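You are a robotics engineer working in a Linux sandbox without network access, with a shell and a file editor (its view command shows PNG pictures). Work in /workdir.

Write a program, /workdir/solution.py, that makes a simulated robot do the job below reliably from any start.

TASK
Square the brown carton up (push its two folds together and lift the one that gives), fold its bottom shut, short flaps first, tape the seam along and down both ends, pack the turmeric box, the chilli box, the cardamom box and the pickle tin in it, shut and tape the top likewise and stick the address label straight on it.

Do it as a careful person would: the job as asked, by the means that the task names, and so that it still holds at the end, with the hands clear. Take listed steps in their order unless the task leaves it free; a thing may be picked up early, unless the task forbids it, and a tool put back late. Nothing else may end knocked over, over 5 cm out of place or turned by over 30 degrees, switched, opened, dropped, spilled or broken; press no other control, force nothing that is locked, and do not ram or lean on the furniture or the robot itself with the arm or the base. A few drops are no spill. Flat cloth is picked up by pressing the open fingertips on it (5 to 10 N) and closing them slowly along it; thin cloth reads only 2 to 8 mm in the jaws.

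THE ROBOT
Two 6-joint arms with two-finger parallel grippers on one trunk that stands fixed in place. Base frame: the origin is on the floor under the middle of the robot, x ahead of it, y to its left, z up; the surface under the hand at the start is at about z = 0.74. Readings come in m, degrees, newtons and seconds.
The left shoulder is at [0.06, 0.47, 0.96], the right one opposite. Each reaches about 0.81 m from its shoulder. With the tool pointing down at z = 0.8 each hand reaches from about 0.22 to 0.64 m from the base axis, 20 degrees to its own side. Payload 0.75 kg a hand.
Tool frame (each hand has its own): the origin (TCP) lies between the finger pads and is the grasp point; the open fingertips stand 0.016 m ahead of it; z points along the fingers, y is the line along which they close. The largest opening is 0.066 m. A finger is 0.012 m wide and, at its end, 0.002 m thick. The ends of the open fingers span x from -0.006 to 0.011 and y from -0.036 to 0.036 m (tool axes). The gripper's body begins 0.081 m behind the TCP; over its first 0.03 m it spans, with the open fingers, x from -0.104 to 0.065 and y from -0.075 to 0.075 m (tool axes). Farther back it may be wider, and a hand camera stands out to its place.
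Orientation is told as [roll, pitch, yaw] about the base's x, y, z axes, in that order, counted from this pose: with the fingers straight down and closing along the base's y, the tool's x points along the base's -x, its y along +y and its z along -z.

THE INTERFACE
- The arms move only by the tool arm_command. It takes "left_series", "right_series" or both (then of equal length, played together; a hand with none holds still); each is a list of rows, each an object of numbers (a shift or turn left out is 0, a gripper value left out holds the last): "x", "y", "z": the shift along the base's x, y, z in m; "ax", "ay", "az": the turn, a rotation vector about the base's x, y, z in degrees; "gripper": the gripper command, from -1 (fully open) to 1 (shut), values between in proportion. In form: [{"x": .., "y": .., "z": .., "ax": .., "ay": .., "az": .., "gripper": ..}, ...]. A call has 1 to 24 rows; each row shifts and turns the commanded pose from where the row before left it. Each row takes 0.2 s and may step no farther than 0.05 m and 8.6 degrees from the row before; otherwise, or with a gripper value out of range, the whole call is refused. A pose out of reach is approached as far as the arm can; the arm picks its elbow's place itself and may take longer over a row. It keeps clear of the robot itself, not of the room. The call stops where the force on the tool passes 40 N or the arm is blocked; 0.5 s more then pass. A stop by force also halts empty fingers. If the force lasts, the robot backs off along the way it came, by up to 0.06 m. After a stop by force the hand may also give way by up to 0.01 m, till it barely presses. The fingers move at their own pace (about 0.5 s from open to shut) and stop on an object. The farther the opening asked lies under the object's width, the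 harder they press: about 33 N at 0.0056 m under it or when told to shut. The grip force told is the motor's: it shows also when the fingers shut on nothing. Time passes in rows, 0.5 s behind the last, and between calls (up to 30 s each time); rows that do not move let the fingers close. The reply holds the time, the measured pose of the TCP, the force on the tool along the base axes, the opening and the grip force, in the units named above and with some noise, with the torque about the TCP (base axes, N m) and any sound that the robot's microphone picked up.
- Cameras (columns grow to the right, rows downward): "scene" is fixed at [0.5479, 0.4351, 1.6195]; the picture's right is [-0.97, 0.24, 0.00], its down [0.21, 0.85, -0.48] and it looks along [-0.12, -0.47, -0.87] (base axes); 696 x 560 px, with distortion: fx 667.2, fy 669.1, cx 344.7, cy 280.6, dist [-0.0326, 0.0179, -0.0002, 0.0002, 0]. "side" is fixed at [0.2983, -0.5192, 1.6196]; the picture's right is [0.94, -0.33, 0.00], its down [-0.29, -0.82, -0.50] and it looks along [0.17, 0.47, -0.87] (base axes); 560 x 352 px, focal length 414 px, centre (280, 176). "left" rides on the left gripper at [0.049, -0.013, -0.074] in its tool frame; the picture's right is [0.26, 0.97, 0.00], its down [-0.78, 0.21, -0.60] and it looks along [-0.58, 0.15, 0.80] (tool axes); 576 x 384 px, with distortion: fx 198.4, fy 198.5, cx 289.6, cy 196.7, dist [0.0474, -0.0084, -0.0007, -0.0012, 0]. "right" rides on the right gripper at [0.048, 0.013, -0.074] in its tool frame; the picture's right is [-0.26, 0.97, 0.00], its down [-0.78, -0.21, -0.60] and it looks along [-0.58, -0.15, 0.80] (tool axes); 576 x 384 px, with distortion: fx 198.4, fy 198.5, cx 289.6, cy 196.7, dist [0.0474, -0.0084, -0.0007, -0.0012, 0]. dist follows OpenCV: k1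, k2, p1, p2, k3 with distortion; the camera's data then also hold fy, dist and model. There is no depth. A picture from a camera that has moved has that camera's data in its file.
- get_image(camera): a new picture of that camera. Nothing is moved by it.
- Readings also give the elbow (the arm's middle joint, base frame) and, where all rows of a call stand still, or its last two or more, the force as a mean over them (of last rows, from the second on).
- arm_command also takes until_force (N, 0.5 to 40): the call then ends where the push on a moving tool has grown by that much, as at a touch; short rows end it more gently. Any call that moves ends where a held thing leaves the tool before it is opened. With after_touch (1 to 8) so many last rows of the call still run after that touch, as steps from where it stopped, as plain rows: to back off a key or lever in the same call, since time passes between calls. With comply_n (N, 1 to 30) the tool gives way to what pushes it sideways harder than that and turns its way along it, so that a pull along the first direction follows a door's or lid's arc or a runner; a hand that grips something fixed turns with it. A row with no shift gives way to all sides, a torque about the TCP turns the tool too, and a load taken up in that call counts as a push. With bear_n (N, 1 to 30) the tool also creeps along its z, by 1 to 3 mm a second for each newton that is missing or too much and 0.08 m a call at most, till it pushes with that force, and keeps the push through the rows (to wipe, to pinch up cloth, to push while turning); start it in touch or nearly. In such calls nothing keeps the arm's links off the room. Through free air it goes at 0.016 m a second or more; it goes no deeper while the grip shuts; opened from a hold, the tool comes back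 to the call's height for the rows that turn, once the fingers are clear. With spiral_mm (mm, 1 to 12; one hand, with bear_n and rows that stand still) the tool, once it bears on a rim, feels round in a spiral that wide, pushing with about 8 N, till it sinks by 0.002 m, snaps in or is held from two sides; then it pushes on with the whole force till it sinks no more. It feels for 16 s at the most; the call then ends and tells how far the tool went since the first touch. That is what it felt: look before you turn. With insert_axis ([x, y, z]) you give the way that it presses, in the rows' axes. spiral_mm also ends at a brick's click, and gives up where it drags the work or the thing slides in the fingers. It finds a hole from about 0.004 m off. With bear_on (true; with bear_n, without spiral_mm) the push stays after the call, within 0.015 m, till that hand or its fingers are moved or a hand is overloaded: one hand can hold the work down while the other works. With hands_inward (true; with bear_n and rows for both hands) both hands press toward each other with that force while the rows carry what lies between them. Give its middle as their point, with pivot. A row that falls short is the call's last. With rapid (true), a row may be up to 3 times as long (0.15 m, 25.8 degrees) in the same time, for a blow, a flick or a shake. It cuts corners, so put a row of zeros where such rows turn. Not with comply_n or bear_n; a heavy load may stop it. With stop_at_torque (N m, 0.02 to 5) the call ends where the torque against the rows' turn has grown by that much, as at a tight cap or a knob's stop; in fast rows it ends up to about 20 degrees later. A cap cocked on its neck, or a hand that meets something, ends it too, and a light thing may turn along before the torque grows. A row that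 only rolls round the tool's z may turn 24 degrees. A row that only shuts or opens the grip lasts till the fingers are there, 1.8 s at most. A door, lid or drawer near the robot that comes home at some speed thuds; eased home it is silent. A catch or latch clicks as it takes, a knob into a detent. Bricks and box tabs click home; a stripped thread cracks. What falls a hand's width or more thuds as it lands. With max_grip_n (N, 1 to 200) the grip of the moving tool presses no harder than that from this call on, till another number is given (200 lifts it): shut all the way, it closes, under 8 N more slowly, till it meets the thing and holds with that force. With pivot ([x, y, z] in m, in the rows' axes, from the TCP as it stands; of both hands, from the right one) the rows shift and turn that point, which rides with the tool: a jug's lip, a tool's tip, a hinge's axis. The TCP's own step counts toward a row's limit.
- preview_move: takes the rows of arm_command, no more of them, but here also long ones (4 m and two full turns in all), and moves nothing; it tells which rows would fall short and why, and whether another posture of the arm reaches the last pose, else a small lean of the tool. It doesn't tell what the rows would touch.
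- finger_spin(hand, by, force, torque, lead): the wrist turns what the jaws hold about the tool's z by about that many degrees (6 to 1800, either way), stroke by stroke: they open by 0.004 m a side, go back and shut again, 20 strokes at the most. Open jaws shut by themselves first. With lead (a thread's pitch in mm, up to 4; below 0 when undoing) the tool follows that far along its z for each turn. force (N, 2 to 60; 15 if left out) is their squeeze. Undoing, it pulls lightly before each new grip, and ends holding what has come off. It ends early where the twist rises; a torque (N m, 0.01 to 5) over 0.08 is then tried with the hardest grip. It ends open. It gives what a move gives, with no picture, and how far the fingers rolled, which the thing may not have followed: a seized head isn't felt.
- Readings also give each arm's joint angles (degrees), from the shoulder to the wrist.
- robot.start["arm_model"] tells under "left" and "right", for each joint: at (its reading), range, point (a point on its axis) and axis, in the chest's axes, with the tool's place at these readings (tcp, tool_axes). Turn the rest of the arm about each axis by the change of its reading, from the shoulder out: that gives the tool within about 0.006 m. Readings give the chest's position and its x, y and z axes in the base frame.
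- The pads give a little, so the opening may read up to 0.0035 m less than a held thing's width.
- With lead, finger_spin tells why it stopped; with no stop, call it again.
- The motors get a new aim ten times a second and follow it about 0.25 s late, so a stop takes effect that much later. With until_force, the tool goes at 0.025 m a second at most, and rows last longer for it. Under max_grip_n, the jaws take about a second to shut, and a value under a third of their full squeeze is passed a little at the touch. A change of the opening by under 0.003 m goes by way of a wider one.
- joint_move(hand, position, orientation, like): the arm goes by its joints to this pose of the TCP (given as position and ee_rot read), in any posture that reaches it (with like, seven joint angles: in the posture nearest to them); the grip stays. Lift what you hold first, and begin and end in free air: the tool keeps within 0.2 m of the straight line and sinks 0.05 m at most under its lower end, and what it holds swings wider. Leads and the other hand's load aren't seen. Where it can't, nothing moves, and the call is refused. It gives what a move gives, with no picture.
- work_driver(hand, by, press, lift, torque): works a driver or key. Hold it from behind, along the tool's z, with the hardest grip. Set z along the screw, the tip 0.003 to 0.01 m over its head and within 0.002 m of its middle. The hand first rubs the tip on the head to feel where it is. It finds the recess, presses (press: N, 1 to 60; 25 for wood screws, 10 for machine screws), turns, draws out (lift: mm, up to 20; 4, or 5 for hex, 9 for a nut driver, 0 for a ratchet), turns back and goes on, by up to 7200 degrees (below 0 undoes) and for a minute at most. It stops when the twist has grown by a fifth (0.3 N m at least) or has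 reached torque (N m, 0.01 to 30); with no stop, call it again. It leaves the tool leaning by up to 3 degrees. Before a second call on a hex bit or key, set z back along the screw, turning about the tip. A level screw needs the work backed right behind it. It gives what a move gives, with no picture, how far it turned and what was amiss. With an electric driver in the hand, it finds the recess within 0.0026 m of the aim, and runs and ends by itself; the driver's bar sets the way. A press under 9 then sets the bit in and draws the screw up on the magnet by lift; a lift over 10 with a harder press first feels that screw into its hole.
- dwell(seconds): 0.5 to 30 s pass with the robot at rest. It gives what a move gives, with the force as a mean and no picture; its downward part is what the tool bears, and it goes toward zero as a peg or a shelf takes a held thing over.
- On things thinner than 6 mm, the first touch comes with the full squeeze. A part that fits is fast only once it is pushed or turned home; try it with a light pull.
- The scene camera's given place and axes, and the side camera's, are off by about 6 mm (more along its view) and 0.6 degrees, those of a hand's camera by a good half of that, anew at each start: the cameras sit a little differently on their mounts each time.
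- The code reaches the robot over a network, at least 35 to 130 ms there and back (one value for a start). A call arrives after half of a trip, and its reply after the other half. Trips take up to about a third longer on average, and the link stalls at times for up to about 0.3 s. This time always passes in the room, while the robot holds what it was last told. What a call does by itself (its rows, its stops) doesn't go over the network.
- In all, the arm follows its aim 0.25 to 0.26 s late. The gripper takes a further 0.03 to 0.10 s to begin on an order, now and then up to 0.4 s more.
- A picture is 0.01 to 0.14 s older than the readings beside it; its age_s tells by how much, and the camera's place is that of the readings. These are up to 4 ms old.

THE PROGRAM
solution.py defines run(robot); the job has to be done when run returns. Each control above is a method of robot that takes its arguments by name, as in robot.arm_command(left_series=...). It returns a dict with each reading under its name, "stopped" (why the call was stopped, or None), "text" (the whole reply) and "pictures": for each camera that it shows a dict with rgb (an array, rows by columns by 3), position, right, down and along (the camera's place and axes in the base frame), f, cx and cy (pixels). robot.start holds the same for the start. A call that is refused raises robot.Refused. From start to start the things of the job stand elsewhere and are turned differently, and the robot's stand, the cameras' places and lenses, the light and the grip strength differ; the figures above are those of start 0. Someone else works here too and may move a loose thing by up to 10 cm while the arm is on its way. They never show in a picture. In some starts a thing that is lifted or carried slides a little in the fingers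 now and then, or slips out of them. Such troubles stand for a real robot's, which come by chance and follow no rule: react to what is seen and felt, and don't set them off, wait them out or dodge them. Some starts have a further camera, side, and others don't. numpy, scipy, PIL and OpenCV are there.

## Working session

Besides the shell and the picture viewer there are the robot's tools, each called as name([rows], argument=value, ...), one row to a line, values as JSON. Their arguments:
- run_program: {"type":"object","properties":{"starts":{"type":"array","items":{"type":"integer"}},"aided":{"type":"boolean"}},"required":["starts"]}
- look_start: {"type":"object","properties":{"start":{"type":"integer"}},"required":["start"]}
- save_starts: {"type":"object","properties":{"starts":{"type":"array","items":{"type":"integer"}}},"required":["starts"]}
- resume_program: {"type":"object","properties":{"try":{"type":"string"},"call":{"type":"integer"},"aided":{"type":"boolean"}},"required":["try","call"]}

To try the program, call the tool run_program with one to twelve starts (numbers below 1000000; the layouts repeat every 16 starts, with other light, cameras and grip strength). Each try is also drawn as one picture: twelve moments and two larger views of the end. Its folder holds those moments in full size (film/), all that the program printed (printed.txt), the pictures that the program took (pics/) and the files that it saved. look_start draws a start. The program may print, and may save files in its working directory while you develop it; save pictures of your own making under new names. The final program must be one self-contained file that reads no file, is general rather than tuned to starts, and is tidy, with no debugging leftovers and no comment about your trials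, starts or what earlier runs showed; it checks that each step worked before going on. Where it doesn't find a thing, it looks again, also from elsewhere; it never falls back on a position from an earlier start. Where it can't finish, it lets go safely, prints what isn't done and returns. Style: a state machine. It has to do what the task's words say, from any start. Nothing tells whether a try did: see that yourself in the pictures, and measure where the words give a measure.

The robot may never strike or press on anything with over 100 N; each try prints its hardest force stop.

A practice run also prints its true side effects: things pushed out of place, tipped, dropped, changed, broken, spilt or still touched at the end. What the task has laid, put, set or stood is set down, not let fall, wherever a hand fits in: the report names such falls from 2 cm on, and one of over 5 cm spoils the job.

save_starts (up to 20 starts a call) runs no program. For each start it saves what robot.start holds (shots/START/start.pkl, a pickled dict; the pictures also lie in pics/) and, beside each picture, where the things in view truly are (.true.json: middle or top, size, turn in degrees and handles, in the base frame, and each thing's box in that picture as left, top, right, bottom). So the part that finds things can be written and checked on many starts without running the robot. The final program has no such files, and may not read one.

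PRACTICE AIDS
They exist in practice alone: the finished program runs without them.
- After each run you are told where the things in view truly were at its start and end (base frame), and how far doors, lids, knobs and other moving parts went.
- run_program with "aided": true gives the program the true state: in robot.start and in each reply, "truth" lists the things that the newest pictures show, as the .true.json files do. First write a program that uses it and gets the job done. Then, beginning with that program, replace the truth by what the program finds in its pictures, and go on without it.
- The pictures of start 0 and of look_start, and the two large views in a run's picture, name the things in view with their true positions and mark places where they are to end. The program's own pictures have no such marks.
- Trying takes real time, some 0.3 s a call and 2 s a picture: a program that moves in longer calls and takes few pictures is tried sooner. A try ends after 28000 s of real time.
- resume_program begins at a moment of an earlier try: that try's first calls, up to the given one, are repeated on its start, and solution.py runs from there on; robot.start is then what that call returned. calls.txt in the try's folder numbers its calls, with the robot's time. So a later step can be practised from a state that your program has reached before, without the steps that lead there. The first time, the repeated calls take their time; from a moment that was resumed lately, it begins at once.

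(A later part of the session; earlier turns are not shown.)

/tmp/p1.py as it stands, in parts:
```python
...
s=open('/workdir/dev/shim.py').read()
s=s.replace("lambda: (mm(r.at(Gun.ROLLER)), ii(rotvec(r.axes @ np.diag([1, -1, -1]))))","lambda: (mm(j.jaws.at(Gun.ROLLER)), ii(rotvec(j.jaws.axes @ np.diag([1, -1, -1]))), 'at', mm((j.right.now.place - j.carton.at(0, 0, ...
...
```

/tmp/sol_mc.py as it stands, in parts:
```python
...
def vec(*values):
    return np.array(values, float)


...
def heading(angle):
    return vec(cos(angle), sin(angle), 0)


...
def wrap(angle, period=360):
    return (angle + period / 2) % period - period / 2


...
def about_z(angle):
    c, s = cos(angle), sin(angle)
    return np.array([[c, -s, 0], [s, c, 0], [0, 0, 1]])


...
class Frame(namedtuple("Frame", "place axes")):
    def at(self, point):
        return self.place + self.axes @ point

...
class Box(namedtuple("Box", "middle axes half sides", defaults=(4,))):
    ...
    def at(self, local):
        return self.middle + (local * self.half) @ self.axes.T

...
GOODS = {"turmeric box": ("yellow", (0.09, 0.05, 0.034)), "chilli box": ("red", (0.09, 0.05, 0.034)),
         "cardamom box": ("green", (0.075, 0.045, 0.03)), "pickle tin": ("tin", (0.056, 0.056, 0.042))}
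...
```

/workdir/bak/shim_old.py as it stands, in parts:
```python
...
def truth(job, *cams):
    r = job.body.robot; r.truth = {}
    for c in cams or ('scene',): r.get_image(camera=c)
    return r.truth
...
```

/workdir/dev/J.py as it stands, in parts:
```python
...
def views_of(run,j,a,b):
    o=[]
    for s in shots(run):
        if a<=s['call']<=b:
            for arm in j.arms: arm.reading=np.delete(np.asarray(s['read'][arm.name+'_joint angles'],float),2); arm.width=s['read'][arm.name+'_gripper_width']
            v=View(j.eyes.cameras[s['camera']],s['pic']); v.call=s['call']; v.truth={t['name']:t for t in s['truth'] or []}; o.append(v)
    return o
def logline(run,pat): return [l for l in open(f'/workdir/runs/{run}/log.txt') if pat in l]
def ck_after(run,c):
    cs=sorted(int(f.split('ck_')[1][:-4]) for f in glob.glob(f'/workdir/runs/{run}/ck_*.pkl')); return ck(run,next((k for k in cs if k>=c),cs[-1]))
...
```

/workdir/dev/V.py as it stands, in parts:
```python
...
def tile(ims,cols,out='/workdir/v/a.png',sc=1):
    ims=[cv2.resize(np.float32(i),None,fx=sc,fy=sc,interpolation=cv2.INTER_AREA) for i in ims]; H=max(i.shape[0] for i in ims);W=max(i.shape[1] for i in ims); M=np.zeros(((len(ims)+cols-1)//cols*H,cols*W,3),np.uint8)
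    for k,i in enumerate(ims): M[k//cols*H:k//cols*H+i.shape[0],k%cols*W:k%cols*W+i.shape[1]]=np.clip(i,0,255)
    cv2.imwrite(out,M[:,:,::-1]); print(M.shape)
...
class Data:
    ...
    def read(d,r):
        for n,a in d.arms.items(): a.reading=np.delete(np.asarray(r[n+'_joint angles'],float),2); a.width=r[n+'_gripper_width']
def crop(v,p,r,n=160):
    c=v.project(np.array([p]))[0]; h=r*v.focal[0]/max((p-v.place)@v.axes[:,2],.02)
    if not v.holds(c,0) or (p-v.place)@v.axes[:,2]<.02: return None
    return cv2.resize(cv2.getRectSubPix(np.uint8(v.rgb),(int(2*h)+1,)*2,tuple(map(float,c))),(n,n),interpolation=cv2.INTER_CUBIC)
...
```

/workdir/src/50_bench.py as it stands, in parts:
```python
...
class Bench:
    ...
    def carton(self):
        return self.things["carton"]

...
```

```bash
cd /workdir; cp -r src bak/src_073; awk '/== tape/,0' runs/073_start66/log.txt | cut -c1-260 | head -40; echo; echo 67; awk '/== tape/{n++} n>=2' runs/073_start67/log.txt | grep -v "tint\|  way" | cut -c1-230 | head -75
```

```text
== tape call 177 t 260.3 cpu 22
   a 180 take_gun:1775 r (466 -629 833) e(-1 -1 1) [-20 29 94 -6 62 150] 10.4s
  see 183 gun moved 1.0 Gun (419 -638) yaw 10.5 sup 0.73 n 202 doubt (5 3) cpu 0.3  | true (505 -606 769) y10.0 t0
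   m 184 take_gun:1776 | r (464 -627 761) e(-2 1 0) F[1 -2 2] w49.6 q5=51 T-0.06
   m 185 take_gun:1777 | r (464 -628 760) e(-2 1 -1) F[0 -1 4] w21.7 q5=51 T-0.03
   m 186 take_gun:1783 | r (394 -629 995) e(4 0 -1) F[0 -1 -9] w21.7 q5=115 T0.15
  see_gun_in_hand 194 ('(193 31 8)', '[-1 -4 0]', 'at', '(-166 5 106)', 'sup 0.47', ' | true (332 -231 877) y-62.0 t90 bbf=90 fbf=90 lbf=90 lw=87 rbf=90') cpu 0.1
  !! arm_command 195 289.6 stopped in row 16 (right hand): the held thing left the tool; the commanded pose is now the measured one | 
  XX Trouble('the right arm was stopped on its way') ['tape:2183', 'draw_tape:1963', 'tape_right_end:1911', 'reach_one:1292', 'reach:1283', 'approach:542', 'swing:498']
== recover call 195 t 289.6 cpu 23
   m 197 let_go:2276 | l (387 -139 986) e(4 -13 56) F[0 -1 -4] w66.1 q5=36 T-0.05
   m 198 retreat:434 | l (366 -99 1043) e(4 -14 61) F[6 -11 1] w66.1 q5=38 T0.06
   m 199 let_go:2276 | r (606 -532 920) e(-1 2 -3) F[2 -1 0] w20.3 q5=-69 T0.14
   m 200 retreat:434 | r (540 -558 926) e(-4 6 4) F[6 -3 -6] w20.3 q5=-75 T0.11
== fetch_gun call 223 t 322.3 cpu 41
   a 226 tip_fallen_gun:1820 r (478 -500 923) e(-1 -2 0) [-3 15 93 -4 72 -4] 21.0s
  see 229 gun moved 0.8 FallenGun (585 -598) yaw 112.8 sup 0.46 n 151 doubt (4 5) cpu 0.3  | true (544 -513 789) y112.0 t90
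   m 231 tip_fallen_gun:1820 | r (554 -469 920) e(-3 -3 -3) F[0 -1 -4] w1.4 q5=80 T-0.07
== recover call 231 t 352.2 cpu 41
   m 233 let_go:2276 | r (555 -469 923) e(-2 -3 0) F[0 0 -4] w21.3 q5=81 T-0.11
   m 234 retreat:434 | r (555 -467 986) e(-2 -1 -7) F[-2 1 -3] w21.3 q5=93 T0.06
   m 235 let_go:2276 | l (324 448 1152) e(0 1 -3) F[1 -1 1] w66.1 q5=81 T-0.06
== fetch_gun call 255 t 373.9 cpu 58
   a 257 tip_fallen_gun:1820 r (528 -469 925) e(1 -1 2) [1 24 79 -3 78 -1] 19.9s
  see 260 gun moved 0.6 FallenGun (605 -592) yaw 98.0 sup 0.63 n 217 doubt (4 4) cpu 0.3  | true (587 -501 789) y98.0 t90
   m 262 tip_fallen_gun:1820 | r (610 -460 918) e(-1 -3 -5) F[-2 -1 -4] w2.8 q5=91 T-0.03
== recover call 262 t 402.4 cpu 59
   m 264 let_go:2276 | r (611 -459 920) e(-1 -2 -4) F[-3 0 -4] w22.7 q5=92 T-0.08
   m 265 retreat:434 | r (611 -460 947) e(-1 -3 -7) F[-17 -1 -3] w22.7 q5=98 T-0.06
   m 266 let_go:2276 | l (324 448 1152) e(1 1 -3) F[1 -1 1] w66.1 q5=80 T-0.07
== fetch_gun call 286 t 423.9 cpu 76
   a 289 tip_fallen_gun:1820 r (584 -454 925) e(-1 -3 2) [3 22 85 -4 54 1] 21.0s
  see 292 gun moved 0.5 FallenGun (629 -589) yaw 83.1 sup 0.68 n 255 doubt (3 4) cpu 0.4  | true (635 -498 789) y83.0 t90
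   m 294 tip_fallen_gun:1820 | r (669 -457 915) e(0 4 -8) F[1 1 -4] w1.9 q5=65 T0.01
== recover call 294 t 453.8 cpu 77
   m 296 let_go:2276 | r (669 -457 920) e(0 3 -3) F[-2 0 -3] w21.9 q5=66 T-0.06
   m 297 retreat:434 | r (647 -458 985) e(1 3 -4) F[1 0 -4] w21.9 q5=73 T0.01
   m 298 let_go:2276 | l (323 449 1151) e(0 2 -4) F[1 -1 0] w66.1 q5=80 T-0.09
== fetch_gun call 318 t 475.6 cpu 94
  XX Trouble('the right arm has no way to the gun') ['fetch_gun:2189', 'tip_fallen_gun:1820', 'reach_one:1292', 'reach:1283', 'approach:540']

67
== tape call 331 t 510.2 cpu 89
   a 333 take_gun:1775 r (454 -506 833) e(-1 -1 1) [-3 23 105 -4 56 163] 7.6s
  see 336 gun moved 0.7 Gun (409 -518) yaw 14.5 sup 0.65 n 160 doubt (6 3) cpu 0.3  | true (496 -475 769) y15.0 t0
   m 337 take_gun:1776 | r (452 -507 760) e(-4 -2 -3) F[0 0 2] w49.6 q5=45 T-0.03
   m 338 take_gun:1777 | r (451 -507 759) e(-4 -2 -3) F[2 -1 5] w20.1 q5=45 T-0.02
   m 339 take_gun:1783 | r (396 -552 995) e(6 -2 -1) F[0 -1 -10] w19.9 q5=114 T0.15
  see_gun_in_hand 347 ('(194 28 -24)', '[-1 5 -1]', 'at', '(-175 -25 105)', 'sup 0.44', ' | true (332 -224 878) y-62.0 t90 bbf=90 fbf=90 lbf=90 lw=90 rbf=90') cpu 0.1
   a 349 tape_right_end:1911 r (487 -326 885) e(0 0 0) [-16 41 116 -46 -72 102] 4.9s
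  see 353 carton moved 0.8 Carton (412 -185) yaw 27.4 corner 91.5 flaps [89 91 88 88] sup 0.71 n 394 doubt (3 5) cpu 0.8  | true (332 -224 878) y-62.0 t90 bbf=90 fbf=90 lbf=90 lw=90 rbf=90
  see_gun_in_hand 357 ('(191 29 -24)', '[-1 4 -1]', 'at', '(-162 1 -37)', 'sup 0.45', ' | true (332 -224 878) y-62.0 t90 bbf=90 fbf=90 lbf=90 lw=90 rbf=90') cpu 0.1
   m 358 tape_right_end:1915 | r (487 -329 886) e(1 -2 1) F[-6 2 0] w19.9 q5=-72 T-0.39
  heard 359 rip, rip
   m 359 tape_right_end:1917 | r (474 -301 952) e(3 -3 -2) F[7 0 -11] w19.9 q5=-66 T-0.38
   m 360 tape_seam:1934 | r (466 -289 957) e(5 -10 2) F[9 2 -5] w19.9 q5=-28 T0.22
  see_gun_in_hand 364 ('(194 26 -25)', '[-1 4 -1]', 'at', '(-121 -1 31)', 'sup 0.47', ' | true (332 -224 878) y-62.0 t90 bbf=90 fbf=90 lbf=90 lw=90 rbf=90') cpu 0.1
   m 365 land_roller:1927 | r (467 -290 955) e(6 -11 2) F[9 2 -4] w19.9 q5=-29 T0.19
  heard 367 rip
   m 367 land_roller:1929 | r (460 -275 940) e(0 1 -1) F[3 -2 10] w19.9 q5=-33 T-0.04
  heard 368 rip, rip
   m 368 tape_seam:1939 | r (419 -198 939) e(0 0 -1) F[-1 -6 9] w19.9 q5=-36 T-0.05
  see_gun_in_hand 372 ('(193 28 -29)', '[-1 5 -1]', 'at', '(-13 -4 17)', 'sup 0.47', ' | true (332 -224 876) y-62.0 t90 bbf=90 fbf=90 lbf=90 lw=90 rbf=90') cpu 0.1
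   m 373 hold_beside_seam:1905 | l (431 -68 955) e(1 4 -4) F[-11 8 1] w10.1 q5=66 T-0.02
   m 376 hold_beside_seam:1907 | l (435 -96 936) e(-2 0 2) F[3 -3 24] w10.0 q5=65 T0.08
  heard 377 rip, rip, rip
   m 377 tape_seam:1945 | r (369 -97 940) e(2 -1 -1) F[0 -6 9] w19.9 q5=-49 T-0.09
  heard 378 rip
   m 378 tape_left_end:1950 | r (339 -47 922) e(1 -6 -4) F[-1 -10 -3] w19.9 q5=-59 T0.45
  see_gun_in_hand 382 ('(190 33 -29)', '[-1 6 0]', 'at', '(162 -3 -4)', 'sup 0.53', ' | true (332 -223 876) y-62.0 t90 bbf=90 fbf=90 lbf=90 lw=90 rbf=90') cpu 0.1
   m 383 tape_left_end:1953 | r (351 -56 909) e(7 -4 -3) F[0 -10 -1] w19.9 q5=-60 T0.47
  heard 386 rip
   m 386 tape_left_end:1955 | l (433 -96 935) e(-4 1 1) F[8 -9 24] w10.1 q5=65 T0.09 | r (349 -64 916) e(-1 0 4) F[-4 18 -9] w20.4 q5=-62 T0.60
   m 387 tape_left_end:1957 | r (352 -68 879) e(2 -4 4) F[-6 1 1] w20.9 q5=-64 T0.55
  heard 389 snap
   m 389 tape_left_end:1958 | r (314 -3 987) e(-8 8 4) F[2 2 -10] w19.9 q5=-55 T0.20
   m 390 draw_tape:1968 | l (461 -9 979) e(-3 2 0) F[13 -7 0] w10.1 q5=72 T-0.05
  heard 396 thud
  !! arm_command 397 603.7 stopped in row 1 (right hand): the held thing left the tool; the commanded pose is now the measured one | 
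  heard 397 thud
  XX Trouble('a move was stopped') ['tape:2184', 'put_gun_back:1801', 'correct:447', 'move:426']
== recover call 397 t 603.7 cpu 91
   m 399 let_go:2276 | l (322 447 1154) e(-2 0 0) F[3 -1 5] w29.9 q5=82 T-0.01
   m 400 let_go:2276 | r (378 -562 996) e(0 0 -2) F[-2 -1 0] w19.8 q5=115 T0.13
   m 401 retreat:434 | r (392 -537 1004) e(-1 0 0) F[-8 -3 0] w19.8 q5=120 T0.09
== check_tape call 421 t 628.5 cpu 108
   a 424 look_at_ends:1975 l (342 -47 972) e(1 0 -2) [60 27 70 3 56 -2] 22.2s
   a 427 look_at_ends:1975 r (482 -321 973) e(0 1 0) [9 24 75 23 91 -111] 5.3s
  see 431 carton moved 0.9 Carton (411 -185) yaw 27.3 corner 91.5 flaps [91 90 87 90] sup 0.62 n 506 doubt (2 4) cpu 0.8  | true (332 -225 876) y-62.0 t90 bbf=90 fbf=90 lbf=90 lw=90 rbf=90
  tape_gaps 431 [] cpu 1.0
== turn call 431 t 656.0 cpu 109
   a 435 carry_carton:1583 l (342 -47 856) e(1 1 1) [60 36 113 0 -44 2] 7.0s
   a 438 carry_carton:1583 r (481 -320 854) e(-1 2 -2) [0 44 79 43 91 49] 7.4s
  see 442 carton moved 1.5 Carton (412 -185) yaw 27.0 corner 91.1 flaps [91 90 86 91] sup 0.67 n 364 doubt (3 4) cpu 0.8  | true (332 -225 876) y-62.0 t90 bbf=90 fbf=90 lbf=90 lw=90 rbf=90
   m 443 carry_carton:1584 | l (353 -77 854) e(-1 -2 -1) F[-8 14 2] w60.0 q5=-39 T-0.01 | r (468 -300 857) e(0 -5 2) F[15 -9 -3] w59.8 q5=87 T-0.01
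   m 445 carry_carton:1585 | l (437 -96 851) e(-3 0 -13) F[-11 20 1] w59.7 q5=-42 T-0.15 | r (443 -349 872) e(3 -5 8) F[2 -10 -4] w59.9 q5=69 T0.13
   m 446 carry_carton:1587 | l (438 -76 808) e(-2 0 -6) F[10 -9 -5] w59.7 q5=-40 T0.01 | r (439 -364 819) e(-1 0 5) F[-5 1 2] w59.8 q5=63 T0.05
   m 447 carry_carton:1588 | l (439 -57 833) e(-1 -2 -3) F[9 -9 -4] w59.7 q5=-41 T-0.01 | r (439 -389 842) e(-1 -4 7) F[0 -1 -6] w59.8 q5=67 T-0.06
  see 451 carton moved 10.2 Carton (434 -228) yaw 0.3 corner 89.9 flaps [0 0 1 1] sup 0.76 n 416 doubt (3 3) cpu 0.1  | true (519 -223 792) y-89.0 t90 bbf=90 fbf=90 lbf=89 lw=89 rbf=89
== check_turn call 451 t 688.0 cpu 110
   a 455 look_at_ends:1975 l (433 -72 965) e(0 1 0) [47 48 37 -154 -67 135] 9.0s
   a 458 look_at_ends:1975 r (435 -384 965) e(0 -1 0) [-1 6 103 26 74 -100] 3.1s
  see 462 carton moved 3.3 Carton (435 -224) yaw 0.3 corner 90.4 flaps [2 -1 0 1] sup 0.70 n 474 doubt (3 4) cpu 0.8  | true (519 -223 792) y-89.0 t90 bbf=90 fbf=90 lbf=89 lw=89 rbf=89
  taped_side 462 0 cpu 1.0
== pack call 462 t 700.1 cpu 111
   a 467 lift_good:1347 l (293 217 819) e(-2 1 -1) [46 13 120 2 50 -62] 7.6s
  see 470 turmeric box moved 0.6 Good (295 214) yaw 250.8 sup 0.91 n 138 doubt (3 3) cpu 0.0  | true (289 215 757) y-109.0 t0
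   m 471 lift_good:1351 | l (294 218 782) e(-2 2 -2) F[0 -1 3] w66.1 q5=42 T0.00
   m 473 lift_good:1353 | l (295 218 748) e(-1 2 -1) F[0 -1 3] w66.1 q5=36 T-0.00
   m 474 lift_good:1354 | l (295 218 748) e(-1 2 -1) F[1 0 7] w49.5 q5=36 T0.05
   m 475 lift_good:1360 | l (298 215 817) e(2 -2 2) F[0 1 -6] w49.5 q5=48 T-0.04
   a 477 put_down:1365 l (398 35 799) e(-1 -1 0) [51 49 60 3 73 -72] 2.8s
   m 478 put_down:1366 | l (398 38 748) e(-1 2 1) F[1 -2 4] w49.5 q5=67 T-0.09
   m 479 put_down:1369 | l (398 40 744) e(-1 4 -3) F[-5 4 1] w66.0 q5=67 T-0.01
   m 480 put_down:1370 | l (402 35 812) e(3 -1 -2) F[2 -1 -4] w66.0 q5=76 T0.11
== pack call 480 t 726.2 cpu 112
   a 483 lift_good:1347 r (384 13 815) e(0 0 -2) [57 37 86 -2 30 0] 5.4s
```

```bash
cd /workdir; awk '/== tape/{n++} n==1' runs/073_start67/log.txt | grep -v "tint\|  way" | cut -c1-200 | head -60; sed -n 392,398p runs/073_start67/calls.txt | cut -c1-200; grep -h "left the tool" runs/0[5-7]*/log.txt -A3 | grep XX | sed "s/:[0-9]*'/'/g" | sort | uniq -c | cut -c1-200; grep -l "left the tool" runs/0[5-7]*/log.txt | cut -d/ -f2 | tr '\n' ' '
```

```text
== tape call 180 t 271.0 cpu 26
   a 183 take_gun:1775 r (467 -500 834) e(2 1 2) [-2 24 102 -5 57 158] 11.0s
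  see 186 gun moved 8.6 Gun (418 -515) yaw 13.4 sup 0.65 n 161 doubt (5 4) cpu 0.3  | true (506 -474 769) y14.0 t0
   a 189 take_gun:1775 r (464 -507 833) e(0 -3 1) [-3 24 102 -4 57 164] 2.8s
   m 190 take_gun:1776 | r (463 -506 764) e(-2 -2 2) F[0 0 2] w50.4 q5=47 T0.06
   m 191 take_gun:1777 | r (463 -506 764) e(-2 -1 1) F[0 -1 4] w21.9 q5=47 T0.04
   m 192 take_gun:1783 | r (397 -551 996) e(7 -1 0) F[1 -1 -9] w21.9 q5=114 T0.09
  see_gun_in_hand 200 ('(192 28 -16)', '[-1 4 -1]', 'at', '(-176 -15 108)', 'sup 0.45', ' | true (333 -222 877) y-63.0 t90 bbf=90 fbf=90 lbf=90 lw=89 rbf=90') cpu 0.2
  heard 201 rip, snap
   a 203 tape_right_end:1911 r (491 -335 885) e(6 -7 0) [-18 40 118 -46 -73 101] 5.6s
  see 207 carton moved 1.6 Carton (413 -184) yaw 26.3 corner 90.9 flaps [89 90 91 90] sup 0.67 n 376 doubt (3 4) cpu 1.1  | true (332 -221 876) y-63.0 t90 bbf=90 fbf=90 lbf=90 lw=89 rbf=90
   a 210 tape_right_end:1911 r (486 -335 884) e(3 -8 -2) [-18 40 119 -46 -74 101] 3.6s
  XX Trouble('the tape gun does not sit in the jaws') ['tape:2183', 'draw_tape:1963', 'tape_right_end:1913', 'see_gun_in_hand:1863']
== recover call 214 t 308.8 cpu 28
   m 216 let_go:2276 | l (381 -116 941) e(-1 3 11) F[-3 3 -2] w65.9 q5=37 T0.01
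   m 217 retreat:434 | l (360 -75 987) e(-1 2 5) F[6 -10 1] w65.9 q5=39 T-0.03
   m 219 retreat:434 | r (471 -323 970) e(-25 32 -15) F[2 0 -8] w20.6 q5=-64 T-0.08
  heard 220 rip
  heard 221 thud
  !! joint_move 222 325.2 stopped (right hand): the held thing left the tool; the commanded pose is now the measured one | 
  !! arm_command 226 336.3 stopped in row 22 (right hand): the force on the tool passed its limit at 62 N (the readings are from after the stop); the commanded pose is now the m | 
   m 226 put_gun_back:1802 | r (466 -536 817) e(0 0 0) F[-7 0 3] w0.0 q5=58 T-0.05
  XX Trouble('a move was stopped') ['recover:2283', 'let_go:2269', 'put_gun_back:1802', 'move:426']
== recover call 226 t 336.3 cpu 29
   m 228 let_go:2276 | l (323 449 1157) e(-1 2 2) F[2 1 4] w65.9 q5=82 T0.08
   m 229 let_go:2276 | r (465 -535 800) e(-1 0 -1) F[-2 0 5] w20.2 q5=58 T0.09
   m 230 retreat:434 | r (476 -532 870) e(3 0 0) F[1 -1 -4] w20.2 q5=70 T0.07
== fetch_gun call 250 t 361.2 cpu 56
   a 253 pick_up_fallen_gun:1841 r (604 -691 851) e(0 1 0) [-18 42 69 -13 51 30] 32.1s
  see 256 gun moved 2.2 FallenGun (584 -673) yaw 137.0 sup 0.73 n 77 doubt (14 14) cpu 0.3  | true (527 -593 767) y137.0 t176
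   a 257 pick_up_fallen_gun:1841 r (606 -691 852) e(0 2 1) [-18 42 69 -13 51 30] 1.3s
   m 258 pick_up_fallen_gun:1842 | r (600 -693 761) e(-6 0 0) F[-1 2 3] w49.8 q5=39 T0.03
   m 259 pick_up_fallen_gun:1843 | r (601 -694 762) e(-5 -1 0) F[-7 3 5] w21.9 q5=39 T0.16
   m 261 pick_up_fallen_gun:1847 | r (399 -557 1078) e(-1 -7 10) F[2 -1 -6] w21.8 q5=92 T-0.08
   a 263 pick_up_fallen_gun:1848 r (585 -475 1077) e(1 1 1) [-4 8 86 14 48 -24] 3.6s
   m 265 pick_up_fallen_gun:1849 | r (387 -519 821) e(-5 2 10) F[1 -1 2] w21.9 q5=35 T0.08
   m 266 pick_up_fallen_gun:1852 | r (385 -523 783) e(-3 0 17) F[-12 0 25] w21.9 q5=33 T-0.08
   m 267 pick_up_fallen_gun:1853 | r (385 -523 784) e(-4 -1 17) F[-1 0 0] w49.6 q5=33 T-0.01
   m 268 pick_up_fallen_gun:1854 | r (384 -521 863) e(-4 1 14) F[1 0 -4] w49.6 q5=49 T-0.02
== recover call 268 t 421.8 cpu 56
   m 270 let_go:2276 | r (383 -521 849) e(-4 2 15) F[-1 -1 -3] w65.8 q5=50 T-0.08
   m 271 retreat:434 | r (383 -521 914) e(-3 2 11) F[1 0 -5] w65.8 q5=63 T0.05
   m 272 let_go:2276 | l (322 447 1154) e(-1 0 -1) F[1 0 0] w65.9 q5=82 T-0.02
== place_carton call 292 t 442.8 cpu 85
   a 297 carry_carton:1583 l (318 -19 897) e(2 1 3) [62 28 123 8 -50 -2] 35.0s
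   a 299 carry_carton:1583 r (461 -292 893) e(1 -1 0) [2 42 80 50 99 -131] 5.4s
  see 303 carton moved 1.9 Carton (388 -157) yaw 27.5 corner 93.3 flaps [85 90 53 53] sup 0.64 n 332 doubt (3 5) cpu 1.0  | true (311 -199 876) y-62.0 t90 bbf=53 fbf=53 lbf=88 lw=92 rbf=90
   a 306 carry_carton:1583 l (314 -24 896) e(-2 -2 3) [63 28 122 9 -49 -3] 3.7s
   a 307 carry_carton:1583 r (461 -293 893) e(0 -1 0) [2 42 80 50 99 -131] 0.7s
   m 308 carry_carton:1584 | l (330 -47 889) e(-1 0 -4) F[-4 8 3] w60.4 q5=-45 T0.11 | r (443 -269 894) e(-3 -2 1) F[7 -3 -3] w60.0 q5=95 T0.02
   m 309 carry_carton:1585 | l (353 -78 894) e(-1 1 -9) F[-7 10 3] w60.1 q5=-38 T0.03 | r (465 -300 902) e(-2 0 -1) F[-7 -3 2] w59.7 q5=97 T0.04
   m 310 carry_carton:1587 | l (342 -57 889) e(-1 1 -4) F[3 -6 -5] w60.1 q5=-43 T-0.11 | r (476 -322 893) e(-2 1 -1) F[-10 0 1] w59.7 q5=99 T-0.01
   m 311 carry_carton:1588 | l (327 -30 897) e(-2 1 -2) F[3 -6 -5] w60.1 q5=-46 T-0.11 | r (489 -347 904) e(-1 0 -2) F[-9 0 2] w59.7 q5=104 T-0.09
  see 315 carton moved 3.1 Carton (411 -188) yaw 27.2 corner 91.5 flaps [86 90 52 54] sup 0.65 n 377 doubt (3 5) cpu 1.0  | true (332 -226 876) y-62.0 t90 bbf=52 fbf=51 lbf=87 lw=89 rbf=90
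== place_carton call 315 t 493.8 cpu 87
== shut call 315 t 493.8 cpu 87
   a 321 press_long_flaps:1713 l (376 -121 1005) e(-1 0 -3) [60 37 52 4 51 -2] 6.0s
  see 325 carton moved 0.9 Carton (411 -188) yaw 27.5 corner 91.2 flaps [87 90 52 53] sup 0.75 n 476 doubt (3 4) cpu 0.1  | true (332 -226 876) y-62.0 t90 bbf=52 fbf=51 lbf=87 lw=89 rbf=90
   m 326 press_long_flaps:1714 | l (378 -121 943) e(0 1 12) F[1 -1 10] w65.5 q5=36 T0.05
   m 327 hold_long_flaps:1717 | l (378 -118 934) e(1 4 4) F[-2 2 19] w64.9 q5=36 T0.13
392 595.9 s arm_command
393 596.9 s arm_command
394 598.1 s joint_move
395 601.0 s arm_command
396 603.0 s arm_command
397 603.7 s arm_command
398 604.8 s dwell
      1   XX Trouble('a move was stopped') ['pack', 'hand_over', 'relocate', 'lift_good', 'move_one', 'move']
      3   XX Trouble('a move was stopped') ['pack', 'lift_good', 'move_one', 'move']
      1   XX Trouble('a move was stopped') ['recover', 'let_go', 'put_gun_back', 'move']
      1   XX Trouble('a move was stopped') ['tape', 'put_gun_back', 'correct', 'move']
      2   XX Trouble('a move was stopped') ['tape', 'take_gun', 'move']
      2   XX Trouble('the right arm was stopped on its way') ['pack', 'put_inside', 'reach_one', 'reach', 'approach', 'swing']
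      1   XX Trouble('the right arm was stopped on its way') ['tape', 'draw_tape', 'tape_right_end', 'reach_one', 'reach', 'approach', 'swing']
      2   XX Trouble('the right arm was stopped on its way') ['tape', 'put_gun_back', 'swing']
057_start0 060_start11 060_start15 060_start35 064_start25 068_start34 073_start62 073_start64 073_start66 073_start67 073_start70 
```

```bash
cd /workdir; f() { grep -v "tint\|  way" runs/073_start$1/log.txt | grep -B$2 -A$3 "XX" | cut -c1-200 | sed 's/ | true.*bbf.*//' ; }; echo 60; f 60 9 0; echo 62; f 62 2 0; echo 64; f 64 4 0; echo 70; f 70 7 0
```

```text
60
   m 241 take_gun:1783 | r (391 -684 987) e(1 -2 -5) F[-1 0 -9] w19.6 q5=114 T0.11
  see_gun_in_hand 249 ('(191 30 33)', '[-1 -13 -1]', 'at', '(-171 36 109)', 'sup 0.40', '
   a 252 tape_right_end:1911 r (484 -330 881) e(1 -1 0) [-22 43 108 -68 -76 111] 6.1s
  see 256 carton moved 0.9 Carton (412 -187) yaw 26.8 corner 88.9 flaps [88 91 90 90] sup 0.69 n 328 doubt (3 5) cpu 1.0 
  see_gun_in_hand 260 ('(189 34 35)', '[-1 -16 0]', 'at', '(-162 3 -35)', 'sup 0.43', '
   m 261 tape_right_end:1915 | r (485 -331 881) e(1 0 0) F[-7 2 1] w19.6 q5=-76 T-0.39
  heard 262 rip, rip
   m 262 tape_right_end:1917 | r (468 -300 949) e(-1 1 -1) F[8 -3 -11] w19.6 q5=-72 T-0.40
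   m 262 tape_seam:1934 | r (468 -300 949) e(-1 1 -1) F[8 -3 -11] w19.6 q5=-72 T-0.40
  XX Trouble('a move leads out of reach') ['tape:2183', 'draw_tape:1965', 'tape_seam:1934', 'move:423']
62
   m 361 lift_good:1360 | r (381 42 814) e(1 2 -1) F[1 -2 -6] w49.3 q5=34 T-0.11
  !! arm_command 362 532.1 stopped in row 9 (right hand): the held thing left the tool; the commanded pose is now the measured one | 
  XX Trouble('the right arm was stopped on its way') ['pack:2236', 'put_inside:1454', 'reach_one:1292', 'reach:1283', 'approach:542', 'swing:498']
64
   m 640 take_gun:1776 | r (433 -532 765) e(-1 1 3) F[3 -1 3] w50.0 q5=45 T-0.04
   m 641 take_gun:1777 | r (432 -531 764) e(-2 1 2) F[-3 0 3] w21.9 q5=45 T0.11
  !! arm_command 642 917.4 stopped in row 10 (right hand): the held thing left the tool; the commanded pose is now the measured one | 
   m 642 take_gun:1783 | r (406 -545 876) e(0 0 0) F[5 0 0] w0.0 q5=95 T-0.09
  XX Trouble('a move was stopped') ['tape:2176', 'take_gun:1783', 'move:426']
70
== tape call 181 t 277.2 cpu 23
   a 184 take_gun:1775 r (441 -489 831) e(0 0 0) [-3 21 108 -1 56 167] 11.8s
  see 187 gun moved 1.2 Gun (394 -498) yaw 10.2 sup 0.61 n 175 doubt (5 3) cpu 0.3  | true (481 -470 769) y9.0 t0
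   m 188 take_gun:1776 | r (440 -488 762) e(-1 1 1) F[1 0 2] w50.3 q5=45 T0.06
   m 189 take_gun:1777 | r (441 -489 762) e(0 0 1) F[3 0 6] w21.7 q5=44 T-0.02
   m 190 take_gun:1783 | r (395 -550 995) e(5 0 1) F[0 -1 -10] w21.7 q5=115 T0.13
  see_gun_in_hand 198 ('(198 35 -45)', '[0 17 0]', 'at', '(-171 -43 102)', 'sup 0.58', '
  XX Trouble("the tape gun's place is out of reach") ['tape:2181', 'put_gun_back:1798']
--
   a 452 lift_good:1347 r (403 35 817) e(0 1 -1) [55 55 45 0 72 -1] 5.4s
  see 455 cardamom box moved 3.8 Good (405 42) yaw 56.1 sup 0.71 n 85 doubt (5 6) cpu 0.2  | true (407 37 755) y56.0 t0
   m 456 lift_good:1351 | r (404 42 785) e(-1 -1 2) F[-10 -13 0] w66.0 q5=68 T0.08
   m 458 lift_good:1353 | r (407 42 748) e(2 -1 0) F[1 2 3] w66.0 q5=64 T-0.08
   m 459 lift_good:1354 | r (406 41 746) e(1 -3 -2) F[-7 -12 3] w44.0 q5=65 T-0.12
  !! arm_command 460 700.4 stopped in row 4 (right hand): the held thing left the tool; the commanded pose is now the measured one | 
   m 460 lift_good:1360 | r (409 45 812) e(0 0 0) F[7 9 0] w0.0 q5=73 T-0.01
  XX Trouble('a move was stopped') ['pack:2235', 'lift_good:1360', 'move_one:430', 'move:426']
--
  see 643 carton moved 3.2 Carton (437 -142) yaw 26.5 corner 92.6 flaps [89 91 90 91] sup 0.73 n 380 doubt (3 4) cpu 1.1  | true (515 -107 792) y-64.0 t90 btf=90 fbf=90 ftf=90 lbf=89 ltf=90 lw=88 rbf=
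== tape call 643 t 949.1 cpu 78
   a 647 take_gun:1775 r (440 -534 830) e(-1 0 -1) [-10 22 107 -1 56 161] 11.8s
  see 650 gun moved 1.0 Gun (394 -543) yaw 9.6 sup 0.68 n 167 doubt (5 3) cpu 0.3  | true (481 -515 769) y8.0 t0
   m 651 take_gun:1776 | r (437 -533 759) e(-4 1 -3) F[1 -2 2] w50.7 q5=45 T-0.07
   m 652 take_gun:1777 | r (438 -533 758) e(-4 1 -3) F[0 -1 5] w21.6 q5=45 T-0.14
   m 653 take_gun:1783 | r (392 -549 992) e(2 1 -2) F[0 0 -9] w20.6 q5=115 T0.15
  XX Trouble('the tape gun does not sit in the jaws') ['tape:2177', 'see_gun_in_hand:1863']
```

```bash
cd /workdir; awk '/== shut/{n++} n==2||n==3' runs/073_start74/log.txt | grep -v "let_go\|retreat" | cut -c1-210 | head -36; grep "m .* put_inside" runs/073_start74/log.txt | awk 'NR%4==2' | cut -c1-150; grep "see .* carton" runs/073_start74/log.txt | awk '$2>300 && $2<560' | cut -c1-170
```

```text
== shut call 479 t 707.7 cpu 47
   a 482 fold_short_flaps:1656 l (373 -13 894) e(0 1 -1) [54 29 116 -20 -43 8] 4.1s
   a 483 fold_short_flaps:1656 r (498 -273 894) e(1 -1 -2) [5 40 74 48 90 -120] 1.3s
  see 487 carton moved 1.2 Carton (434 -143) yaw 25.9 corner 91.3 flaps [1 -1 2 0] sup 0.72 n 277 doubt (4 6) cpu 0.8  | true (513 -100 792) y-64.0 t90 bbf=90 fbf=90 lbf=89 lw=88 rbf=89
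   m 488 fold_short_flaps:1656 | l (411 -86 860) e(4 0 5) F[-3 7 7] w59.8 q5=-37 T0.08 | r (466 -207 858) e(3 -7 2) F[1 -2 6] w60.4 q5=77 T0.09
   m 489 fold_short_flaps:1659 | l (436 -50 845) e(1 3 -6) F[3 -2 9] w35.2 q5=-39 T0.12
   m 490 fold_short_flaps:1661 | r (484 -243 931) e(1 -1 0) F[0 1 -5] w60.0 q5=88 T-0.05
   a 492 fold_short_flaps:1662 r (501 -246 901) e(1 -2 0) [27 20 91 1 53 3] 5.5s
  see 496 carton moved 6.0 Carton (439 -143) yaw 25.1 corner 92.1 flaps [94 53 0 2] sup 0.77 n 310 doubt (4 4) cpu 0.1  | true (516 -103 792) y-65.0 t90 lbf=89 ltf=94 lw=88 rbf=89 rtf=52
   a 499 fold_short_flaps:1662 r (501 -246 898) e(-2 -1 -3) [26 21 91 1 53 3] 3.1s
   m 500 fold_short_flaps:1665 | r (501 -246 812) e(-1 -1 1) F[1 1 7] w66.2 q5=39 T0.04
   m 501 fold_short_flaps:1666 | r (496 -233 812) e(-7 12 0) F[-2 3 6] w32.7 q5=38 T-0.03
   m 502 fold_short_flaps:1669 | r (498 -243 809) e(-5 3 -2) F[0 2 4] w66.0 q5=39 T0.09
   m 503 fold_short_flaps:1670 | r (503 -280 929) e(1 -1 -2) F[-1 0 -4] w65.7 q5=57 T0.04
  XX Trouble('the right short flap is not creased') ['shut:2167', 'fold_short_flaps:1672']
== recover call 503 t 740.0 cpu 48
== place_carton call 531 t 770.0 cpu 58
== shut call 531 t 770.0 cpu 58
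   a 536 fold_short_flaps:1656 l (378 -13 897) e(0 0 2) [54 29 116 -23 -43 9] 17.0s
   a 538 fold_short_flaps:1656 r (501 -272 896) e(1 1 1) [5 40 74 48 89 -119] 5.1s
  see 542 carton moved 2.8 Carton (437 -145) yaw 25.3 corner 91.4 flaps [84 91 1 0] sup 0.67 n 316 doubt (4 5) cpu 1.0  | true (516 -103 792) y-65.0 t90 bbf=90 fbf=90 lbf=89 ltf=56 lw=88 rbf=89 rtf=74
   a 543 fold_short_flaps:1656 l (376 -14 897) e(1 2 1) [54 29 116 -22 -43 9] 2.5s
   a 545 fold_short_flaps:1656 r (498 -277 895) e(0 -2 -1) [4 39 75 48 89 -120] 1.7s
   m 546 fold_short_flaps:1656 | l (411 -88 853) e(1 -1 -3) F[-2 6 6] w59.9 q5=-36 T-0.00 | r (464 -206 855) e(0 -3 -1) F[1 -1 4] w59.5 q5=77 T0.03
   m 547 fold_short_flaps:1659 | l (438 -56 845) e(-1 -1 -6) F[5 -4 10] w34.9 q5=-39 T0.20
   m 548 fold_short_flaps:1661 | r (484 -244 931) e(1 0 0) F[0 1 -4] w59.8 q5=88 T-0.11
   a 549 fold_short_flaps:1662 r (501 -248 901) e(-1 -1 0) [27 21 90 0 56 2] 4.5s
  see 553 carton moved 3.6 Carton (439 -143) yaw 25.0 corner 92.0 flaps [94 91 0 1] sup 0.74 n 293 doubt (4 5) cpu 1.1  | true (516 -102 792) y-65.0 t90 fbf=90 lbf=89 ltf=94 lw=88 rbf=89 rtf=74
   a 556 fold_short_flaps:1662 r (501 -245 897) e(-2 0 -4) [27 21 91 1 53 3] 4.3s
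   m 557 fold_short_flaps:1665 | r (502 -243 814) e(-1 2 2) F[1 2 6] w65.9 q5=39 T0.07
   m 558 fold_short_flaps:1666 | r (497 -232 813) e(-6 12 2) F[-1 4 7] w32.0 q5=39 T0.07
   m 559 fold_short_flaps:1669 | r (500 -240 811) e(-3 5 0) F[0 2 4] w66.0 q5=39 T0.08
   m 560 fold_short_flaps:1670 | r (503 -280 932) e(1 -1 1) F[-1 -1 -4] w65.9 q5=57 T0.04
  XX Trouble('the right short flap is not creased') ['shut:2167', 'fold_short_flaps:1672']
== recover call 560 t 822.3 cpu 60
== place_carton call 588 t 852.5 cpu 75
   m 339 put_inside:1457 | r (492 -163 772) e(5 -4 6) F[-5 -6 12] w49.6 q5=11 T0.08
   m 381 put_inside:1457 | r (405 -151 770) e(-2 0 4) F[-8 -6 5] w49.5 q5=61 T-0.01
   m 421 put_inside:1457 | r (505 -229 778) e(10 -8 13) F[-8 -8 15] w44.7 q5=16 T-0.09
   m 458 put_inside:1457 | r (406 -217 765) e(-2 -3 0) F[-7 -5 1] w52.7 q5=70 T-0.02
  see 334 carton moved 2.8 Carton (442 -222) yaw -2.0 corner 92.0 flaps [0 0 0 1] sup 0.66 n 290 doubt (3 6) cpu 0.9  | true (528 -220 792) y-92.0 t90 bbf=90 fbf=90 lbf=8
  see 376 carton moved 13.9 Carton (450 -212) yaw -1.3 corner 92.5 flaps [0 0 0 1] sup 0.61 n 247 doubt (4 8) cpu 0.8  | true (536 -210 792) y-91.0 t90 bbf=90 fbf=90 lbf=
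  see 416 carton moved 1.6 Carton (451 -211) yaw -1.4 corner 92.3 flaps [1 0 0 1] sup 0.72 n 282 doubt (3 7) cpu 0.7  | true (537 -208 792) y-91.0 t90 bbf=90 fbf=90 lbf=8
  see 455 carton moved 11.7 Carton (452 -202) yaw -0.3 corner 92.4 flaps [1 0 0 1] sup 0.84 n 278 doubt (4 8) cpu 0.1  | true (538 -197 792) y-90.0 t90 bbf=90 fbf=90 lbf=
  see 471 carton moved 1.2 Carton (451 -202) yaw -0.5 corner 91.6 flaps [1 0 1 0] sup 0.58 n 252 doubt (4 7) cpu 0.8  | true (538 -197 792) y-90.0 t90 bbf=90 fbf=90 lbf=8
  see 479 carton moved 4.8 Carton (435 -143) yaw 25.8 corner 92.1 flaps [1 0 1 1] sup 0.70 n 352 doubt (3 6) cpu 0.8  | true (513 -100 792) y-64.0 t90 bbf=90 fbf=90 lbf=8
  see 487 carton moved 1.2 Carton (434 -143) yaw 25.9 corner 91.3 flaps [1 -1 2 0] sup 0.72 n 277 doubt (4 6) cpu 0.8  | true (513 -100 792) y-64.0 t90 bbf=90 fbf=90 lbf=
  see 496 carton moved 6.0 Carton (439 -143) yaw 25.1 corner 92.1 flaps [94 53 0 2] sup 0.77 n 310 doubt (4 4) cpu 0.1  | true (516 -103 792) y-65.0 t90 lbf=89 ltf=94 lw=
  see 542 carton moved 2.8 Carton (437 -145) yaw 25.3 corner 91.4 flaps [84 91 1 0] sup 0.67 n 316 doubt (4 5) cpu 1.0  | true (516 -103 792) y-65.0 t90 bbf=90 fbf=90 lbf
  see 553 carton moved 3.6 Carton (439 -143) yaw 25.0 corner 92.0 flaps [94 91 0 1] sup 0.74 n 293 doubt (4 5) cpu 1.1  | true (516 -102 792) y-65.0 t90 fbf=90 lbf=89 ltf
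```

```bash
cd /workdir; cat > /tmp/a.py <<'E'
exec(open('/workdir/dev/J.py').read())
import re
ims=[]
for r in sorted(glob.glob('/workdir/runs/07[23]_*')+glob.glob('/workdir/runs/068_*')):
    run=r.split('/')[-1]
    L=[int(l.split()[1]) for l in logline(run,'put_inside') if l.strip().startswith('m')]
    if len(L)<16: continue
    c=L[-1]; j=ck_after(run,c)
    try: V=views_of(run,j,c,c+32)
    except Exception as e: print(run,e); continue
    o={}
    for v in V:
        t=v.truth.get('brown carton')
        if not t: continue
        yaw=t['yaw']+90; mid=vec(*t['centre'])-heading(yaw)*.0868
        for n in GOODS:
            if n in v.truth: p=(vec(*v.truth[n]['centre'])-mid)@about_z(yaw); o[n[:4]]='%s(%d %d z%d y%d t%s)'%(n[:3],p[1]*1e3,p[0]*1e3,v.truth[n]['centre'][2]*1e3,wrap(v.truth[n]['yaw']-yaw-90,180),v.truth[n].get('tilt'))
    e=[re.findall(r'e\([^)]*\)',l)[0] for l in logline(run,'put_inside') if l.strip().startswith('m')][-15::4]
    print(run[:3]+run[9:],*[o[k] for k in sorted(o)],*e)
    if run=='073_start74':
        for v in V[:4]+V[-4:]:
            im=crop(v,j.carton.at(0,0,-.05) if v.call<c+15 else vec(.435,-.143,.79),.16,300)
            if im is not None: ims.append(im)
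tile(ims,4)
E
python3 /tmp/a.py
```

```text
06829 car(-11 44 z761 y-4 t3) chi(68 -44 z764 y0 t0) pic(-16 -44 z766 y56 t4) tur(72 47 z764 y-2 t0) e(-1 -1 4) e(-2 -2 4) e(-2 0 0) e(-1 -4 0)
06830 car(-15 48 z761 y-1 t4) chi(69 47 z764 y0 t0) pic(-12 -44 z766 y-41 t4) tur(62 -47 z764 y0 t0) e(1 -2 5) e(-1 -1 6) e(0 0 4) e(-3 0 2)
06832 car(-16 -47 z761 y3 t4) chi(66 -48 z764 y1 t0) pic(-8 48 z765 y-56 t0) tur(68 47 z764 y-2 t0) e(-1 -3 2) e(-2 0 5) e(-3 -2 -1) e(0 -3 0)
06833 car(-19 -46 z761 y1 t4) chi(68 46 z764 y-2 t0) pic(-9 45 z765 y57 t0) tur(64 -47 z764 y0 t0) e(-2 0 3) e(-2 -2 2) e(0 0 3) e(-2 -3 4)
06834 car(-17 47 z761 y0 t4) chi(67 47 z764 y0 t0) pic(-14 -46 z766 y-35 t5) tur(71 -48 z764 y1 t0) e(0 -2 4) e(-1 1 3) e(0 -4 3) e(1 -3 2)
06836 car(-15 43 z761 y6 t4) chi(68 48 z764 y1 t0) pic(-14 -47 z766 y66 t4) tur(65 -47 z764 y2 t0) e(-2 -2 3) e(-1 -3 2) e(0 -2 -2) e(-2 -1 -1)
06843 car(-14 43 z761 y-2 t3) chi(66 -49 z764 y2 t0) pic(-14 -47 z766 y58 t4) tur(70 45 z764 y-1 t0) e(-2 0 2) e(0 2 6) e(-3 0 1) e(-2 -4 1)
06856 car(-17 -47 z761 y0 t4) pic(-11 45 z766 y6 t4) tur(65 46 z764 y-1 t0) e(1 -2 2) e(-2 -1 2) e(1 0 0) e(-3 -1 0)
06858 car(-15 45 z761 y-1 t3) chi(68 -47 z764 y2 t0) pic(-14 -45 z766 y-2 t4) tur(69 47 z764 y0 t0) e(1 -3 3) e(0 1 7) e(0 -2 3) e(-1 -2 1)
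07247 car(-15 42 z761 y3 t177) chi(66 -46 z764 y2 t0) pic(-12 -45 z765 y36 t0) tur(71 43 z764 y0 t0) e(-1 -1 5) e(3 0 9) e(0 -1 1) e(-1 -4 3)
07248 car(-22 -47 z761 y3 t4) chi(63 -49 z764 y1 t0) pic(-14 46 z766 y-36 t4) tur(71 44 z764 y-1 t0) e(-2 1 4) e(-3 0 7) e(-1 -3 -2) e(0 -4 1)
07249 car(-18 -48 z761 y3 t4) chi(66 44 z764 y-1 t0) pic(-14 48 z766 y58 t4) tur(66 -49 z764 y1 t0) e(-1 -3 2) e(-4 1 5) e(-2 -4 2) e(-2 -3 1)
07252 car(-17 42 z761 y-3 t4) chi(66 45 z764 y-2 t0) pic(-13 -46 z766 y58 t4) tur(66 -49 z764 y3 t0) e(0 -3 3) e(-3 -1 3) e(-1 -4 -1) e(-2 -2 1)
07253 car(-12 47 z761 y-2 t3) chi(70 44 z764 y-1 t0) pic(-17 -47 z766 y77 t4) tur(66 -45 z764 y2 t0) e(-2 -2 2) e(1 0 7) e(0 -3 4) e(-3 -1 1)
07255 car(-14 -47 z761 y2 t3) chi(71 45 z764 y-1 t0) pic(-11 45 z766 y-31 t176) tur(69 -45 z764 y-1 t0) e(-1 -2 4) e(-1 -4 3) e(0 -3 1) e(-2 -3 3)
07257 car(-11 -44 z761 y3 t3) chi(73 -45 z764 y0 t0) pic(-10 48 z766 y74 t4) tur(70 46 z764 y0 t0) e(-2 -2 0) e(0 -1 6) e(-1 -4 3) e(-1 0 0)
07261 car(-15 44 z761 y0 t3) chi(63 -46 z764 y0 t0) pic(-16 -42 z766 y57 t4) tur(69 50 z764 y0 t0) e(-2 -4 2) e(-3 -2 1) e(-1 -2 0) e(-1 -3 1)
07360 car(-18 -47 z761 y4 t3) chi(68 45 z764 y-1 t0) pic(-11 46 z766 y-5 t4) e(-1 -3 2) e(-1 -1 3) e(-1 -2 3) e(-2 -1 2)
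07362 car(-16 44 z761 y-1 t3) chi(66 45 z764 y0 t0) pic(-15 -46 z766 y-33 t4) tur(63 -46 z764 y2 t0) e(1 -4 3) e(0 -2 9) e(-3 -2 -1) e(-4 -3 -1)
07363 car(-17 45 z761 y-5 t3) chi(67 -49 z764 y1 t0) pic(-12 -47 z765 y32 t0) tur(66 45 z764 y-3 t0) e(1 -2 3) e(-1 0 6) e(0 -3 1) e(-3 -2 2)
07364 car(-17 -46 z761 y4 t3) chi(67 -48 z764 y2 t0) pic(-10 48 z766 y-66 t4) tur(66 47 z764 y-1 t0) e(2 -1 3) e(-1 0 3) e(-1 -2 -1) e(0 -1 1)
07365 car(-20 -44 z761 y4 t4) chi(66 47 z764 y0 t0) pic(-9 53 z765 y58 t0) tur(64 -45 z764 y1 t0) e(-1 -2 3) e(-3 0 3) e(-2 -4 0) e(-2 -3 0)
07367 car(-17 43 z761 y3 t4) chi(69 -46 z764 y1 t0) pic(-12 -52 z766 y-79 t4) tur(67 47 z764 y-1 t0) e(6 -4 8) e(-1 -2 2) e(-2 -6 1) e(-4 -3 1)
07370 car(-13 44 z761 y-1 t3) chi(69 -48 z764 y2 t0) pic(-9 -45 z764 y-8 t0) tur(70 46 z764 y0 t0) e(-1 -2 2) e(-2 1 3) e(-1 0 1) e(-3 11 18)
07372 car(-14 -45 z761 y2 t3) pic(-11 47 z766 y14 t4) tur(72 43 z764 y-3 t0) e(-1 -4 1) e(-1 0 2) e(0 -2 2) e(0 -1 1)
07374 car(-30 47 z762 y0 t5) chi(64 -50 z764 y1 t0) pic(-16 -49 z766 y-10 t4) tur(54 44 z764 y0 t0) e(5 -4 6) e(-2 0 4) e(10 -8 13) e(-2 -3 0)
07375 car(-9 44 z761 y-2 t3) chi(70 -46 z764 y0 t0) pic(-9 -44 z765 y53 t0) tur(74 47 z764 y-2 t0) e(0 1 5) e(-3 0 2) e(-3 0 0) e(-2 1 0)
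07377 car(-17 44 z761 y5 t4) chi(62 -47 z764 y1 t0) pic(-11 -42 z765 y54 t0) tur(67 47 z764 y2 t0) e(0 0 4) e(-2 -2 1) e(-2 -2 1) e(-1 -2 1)
(600, 1200, 3)
```

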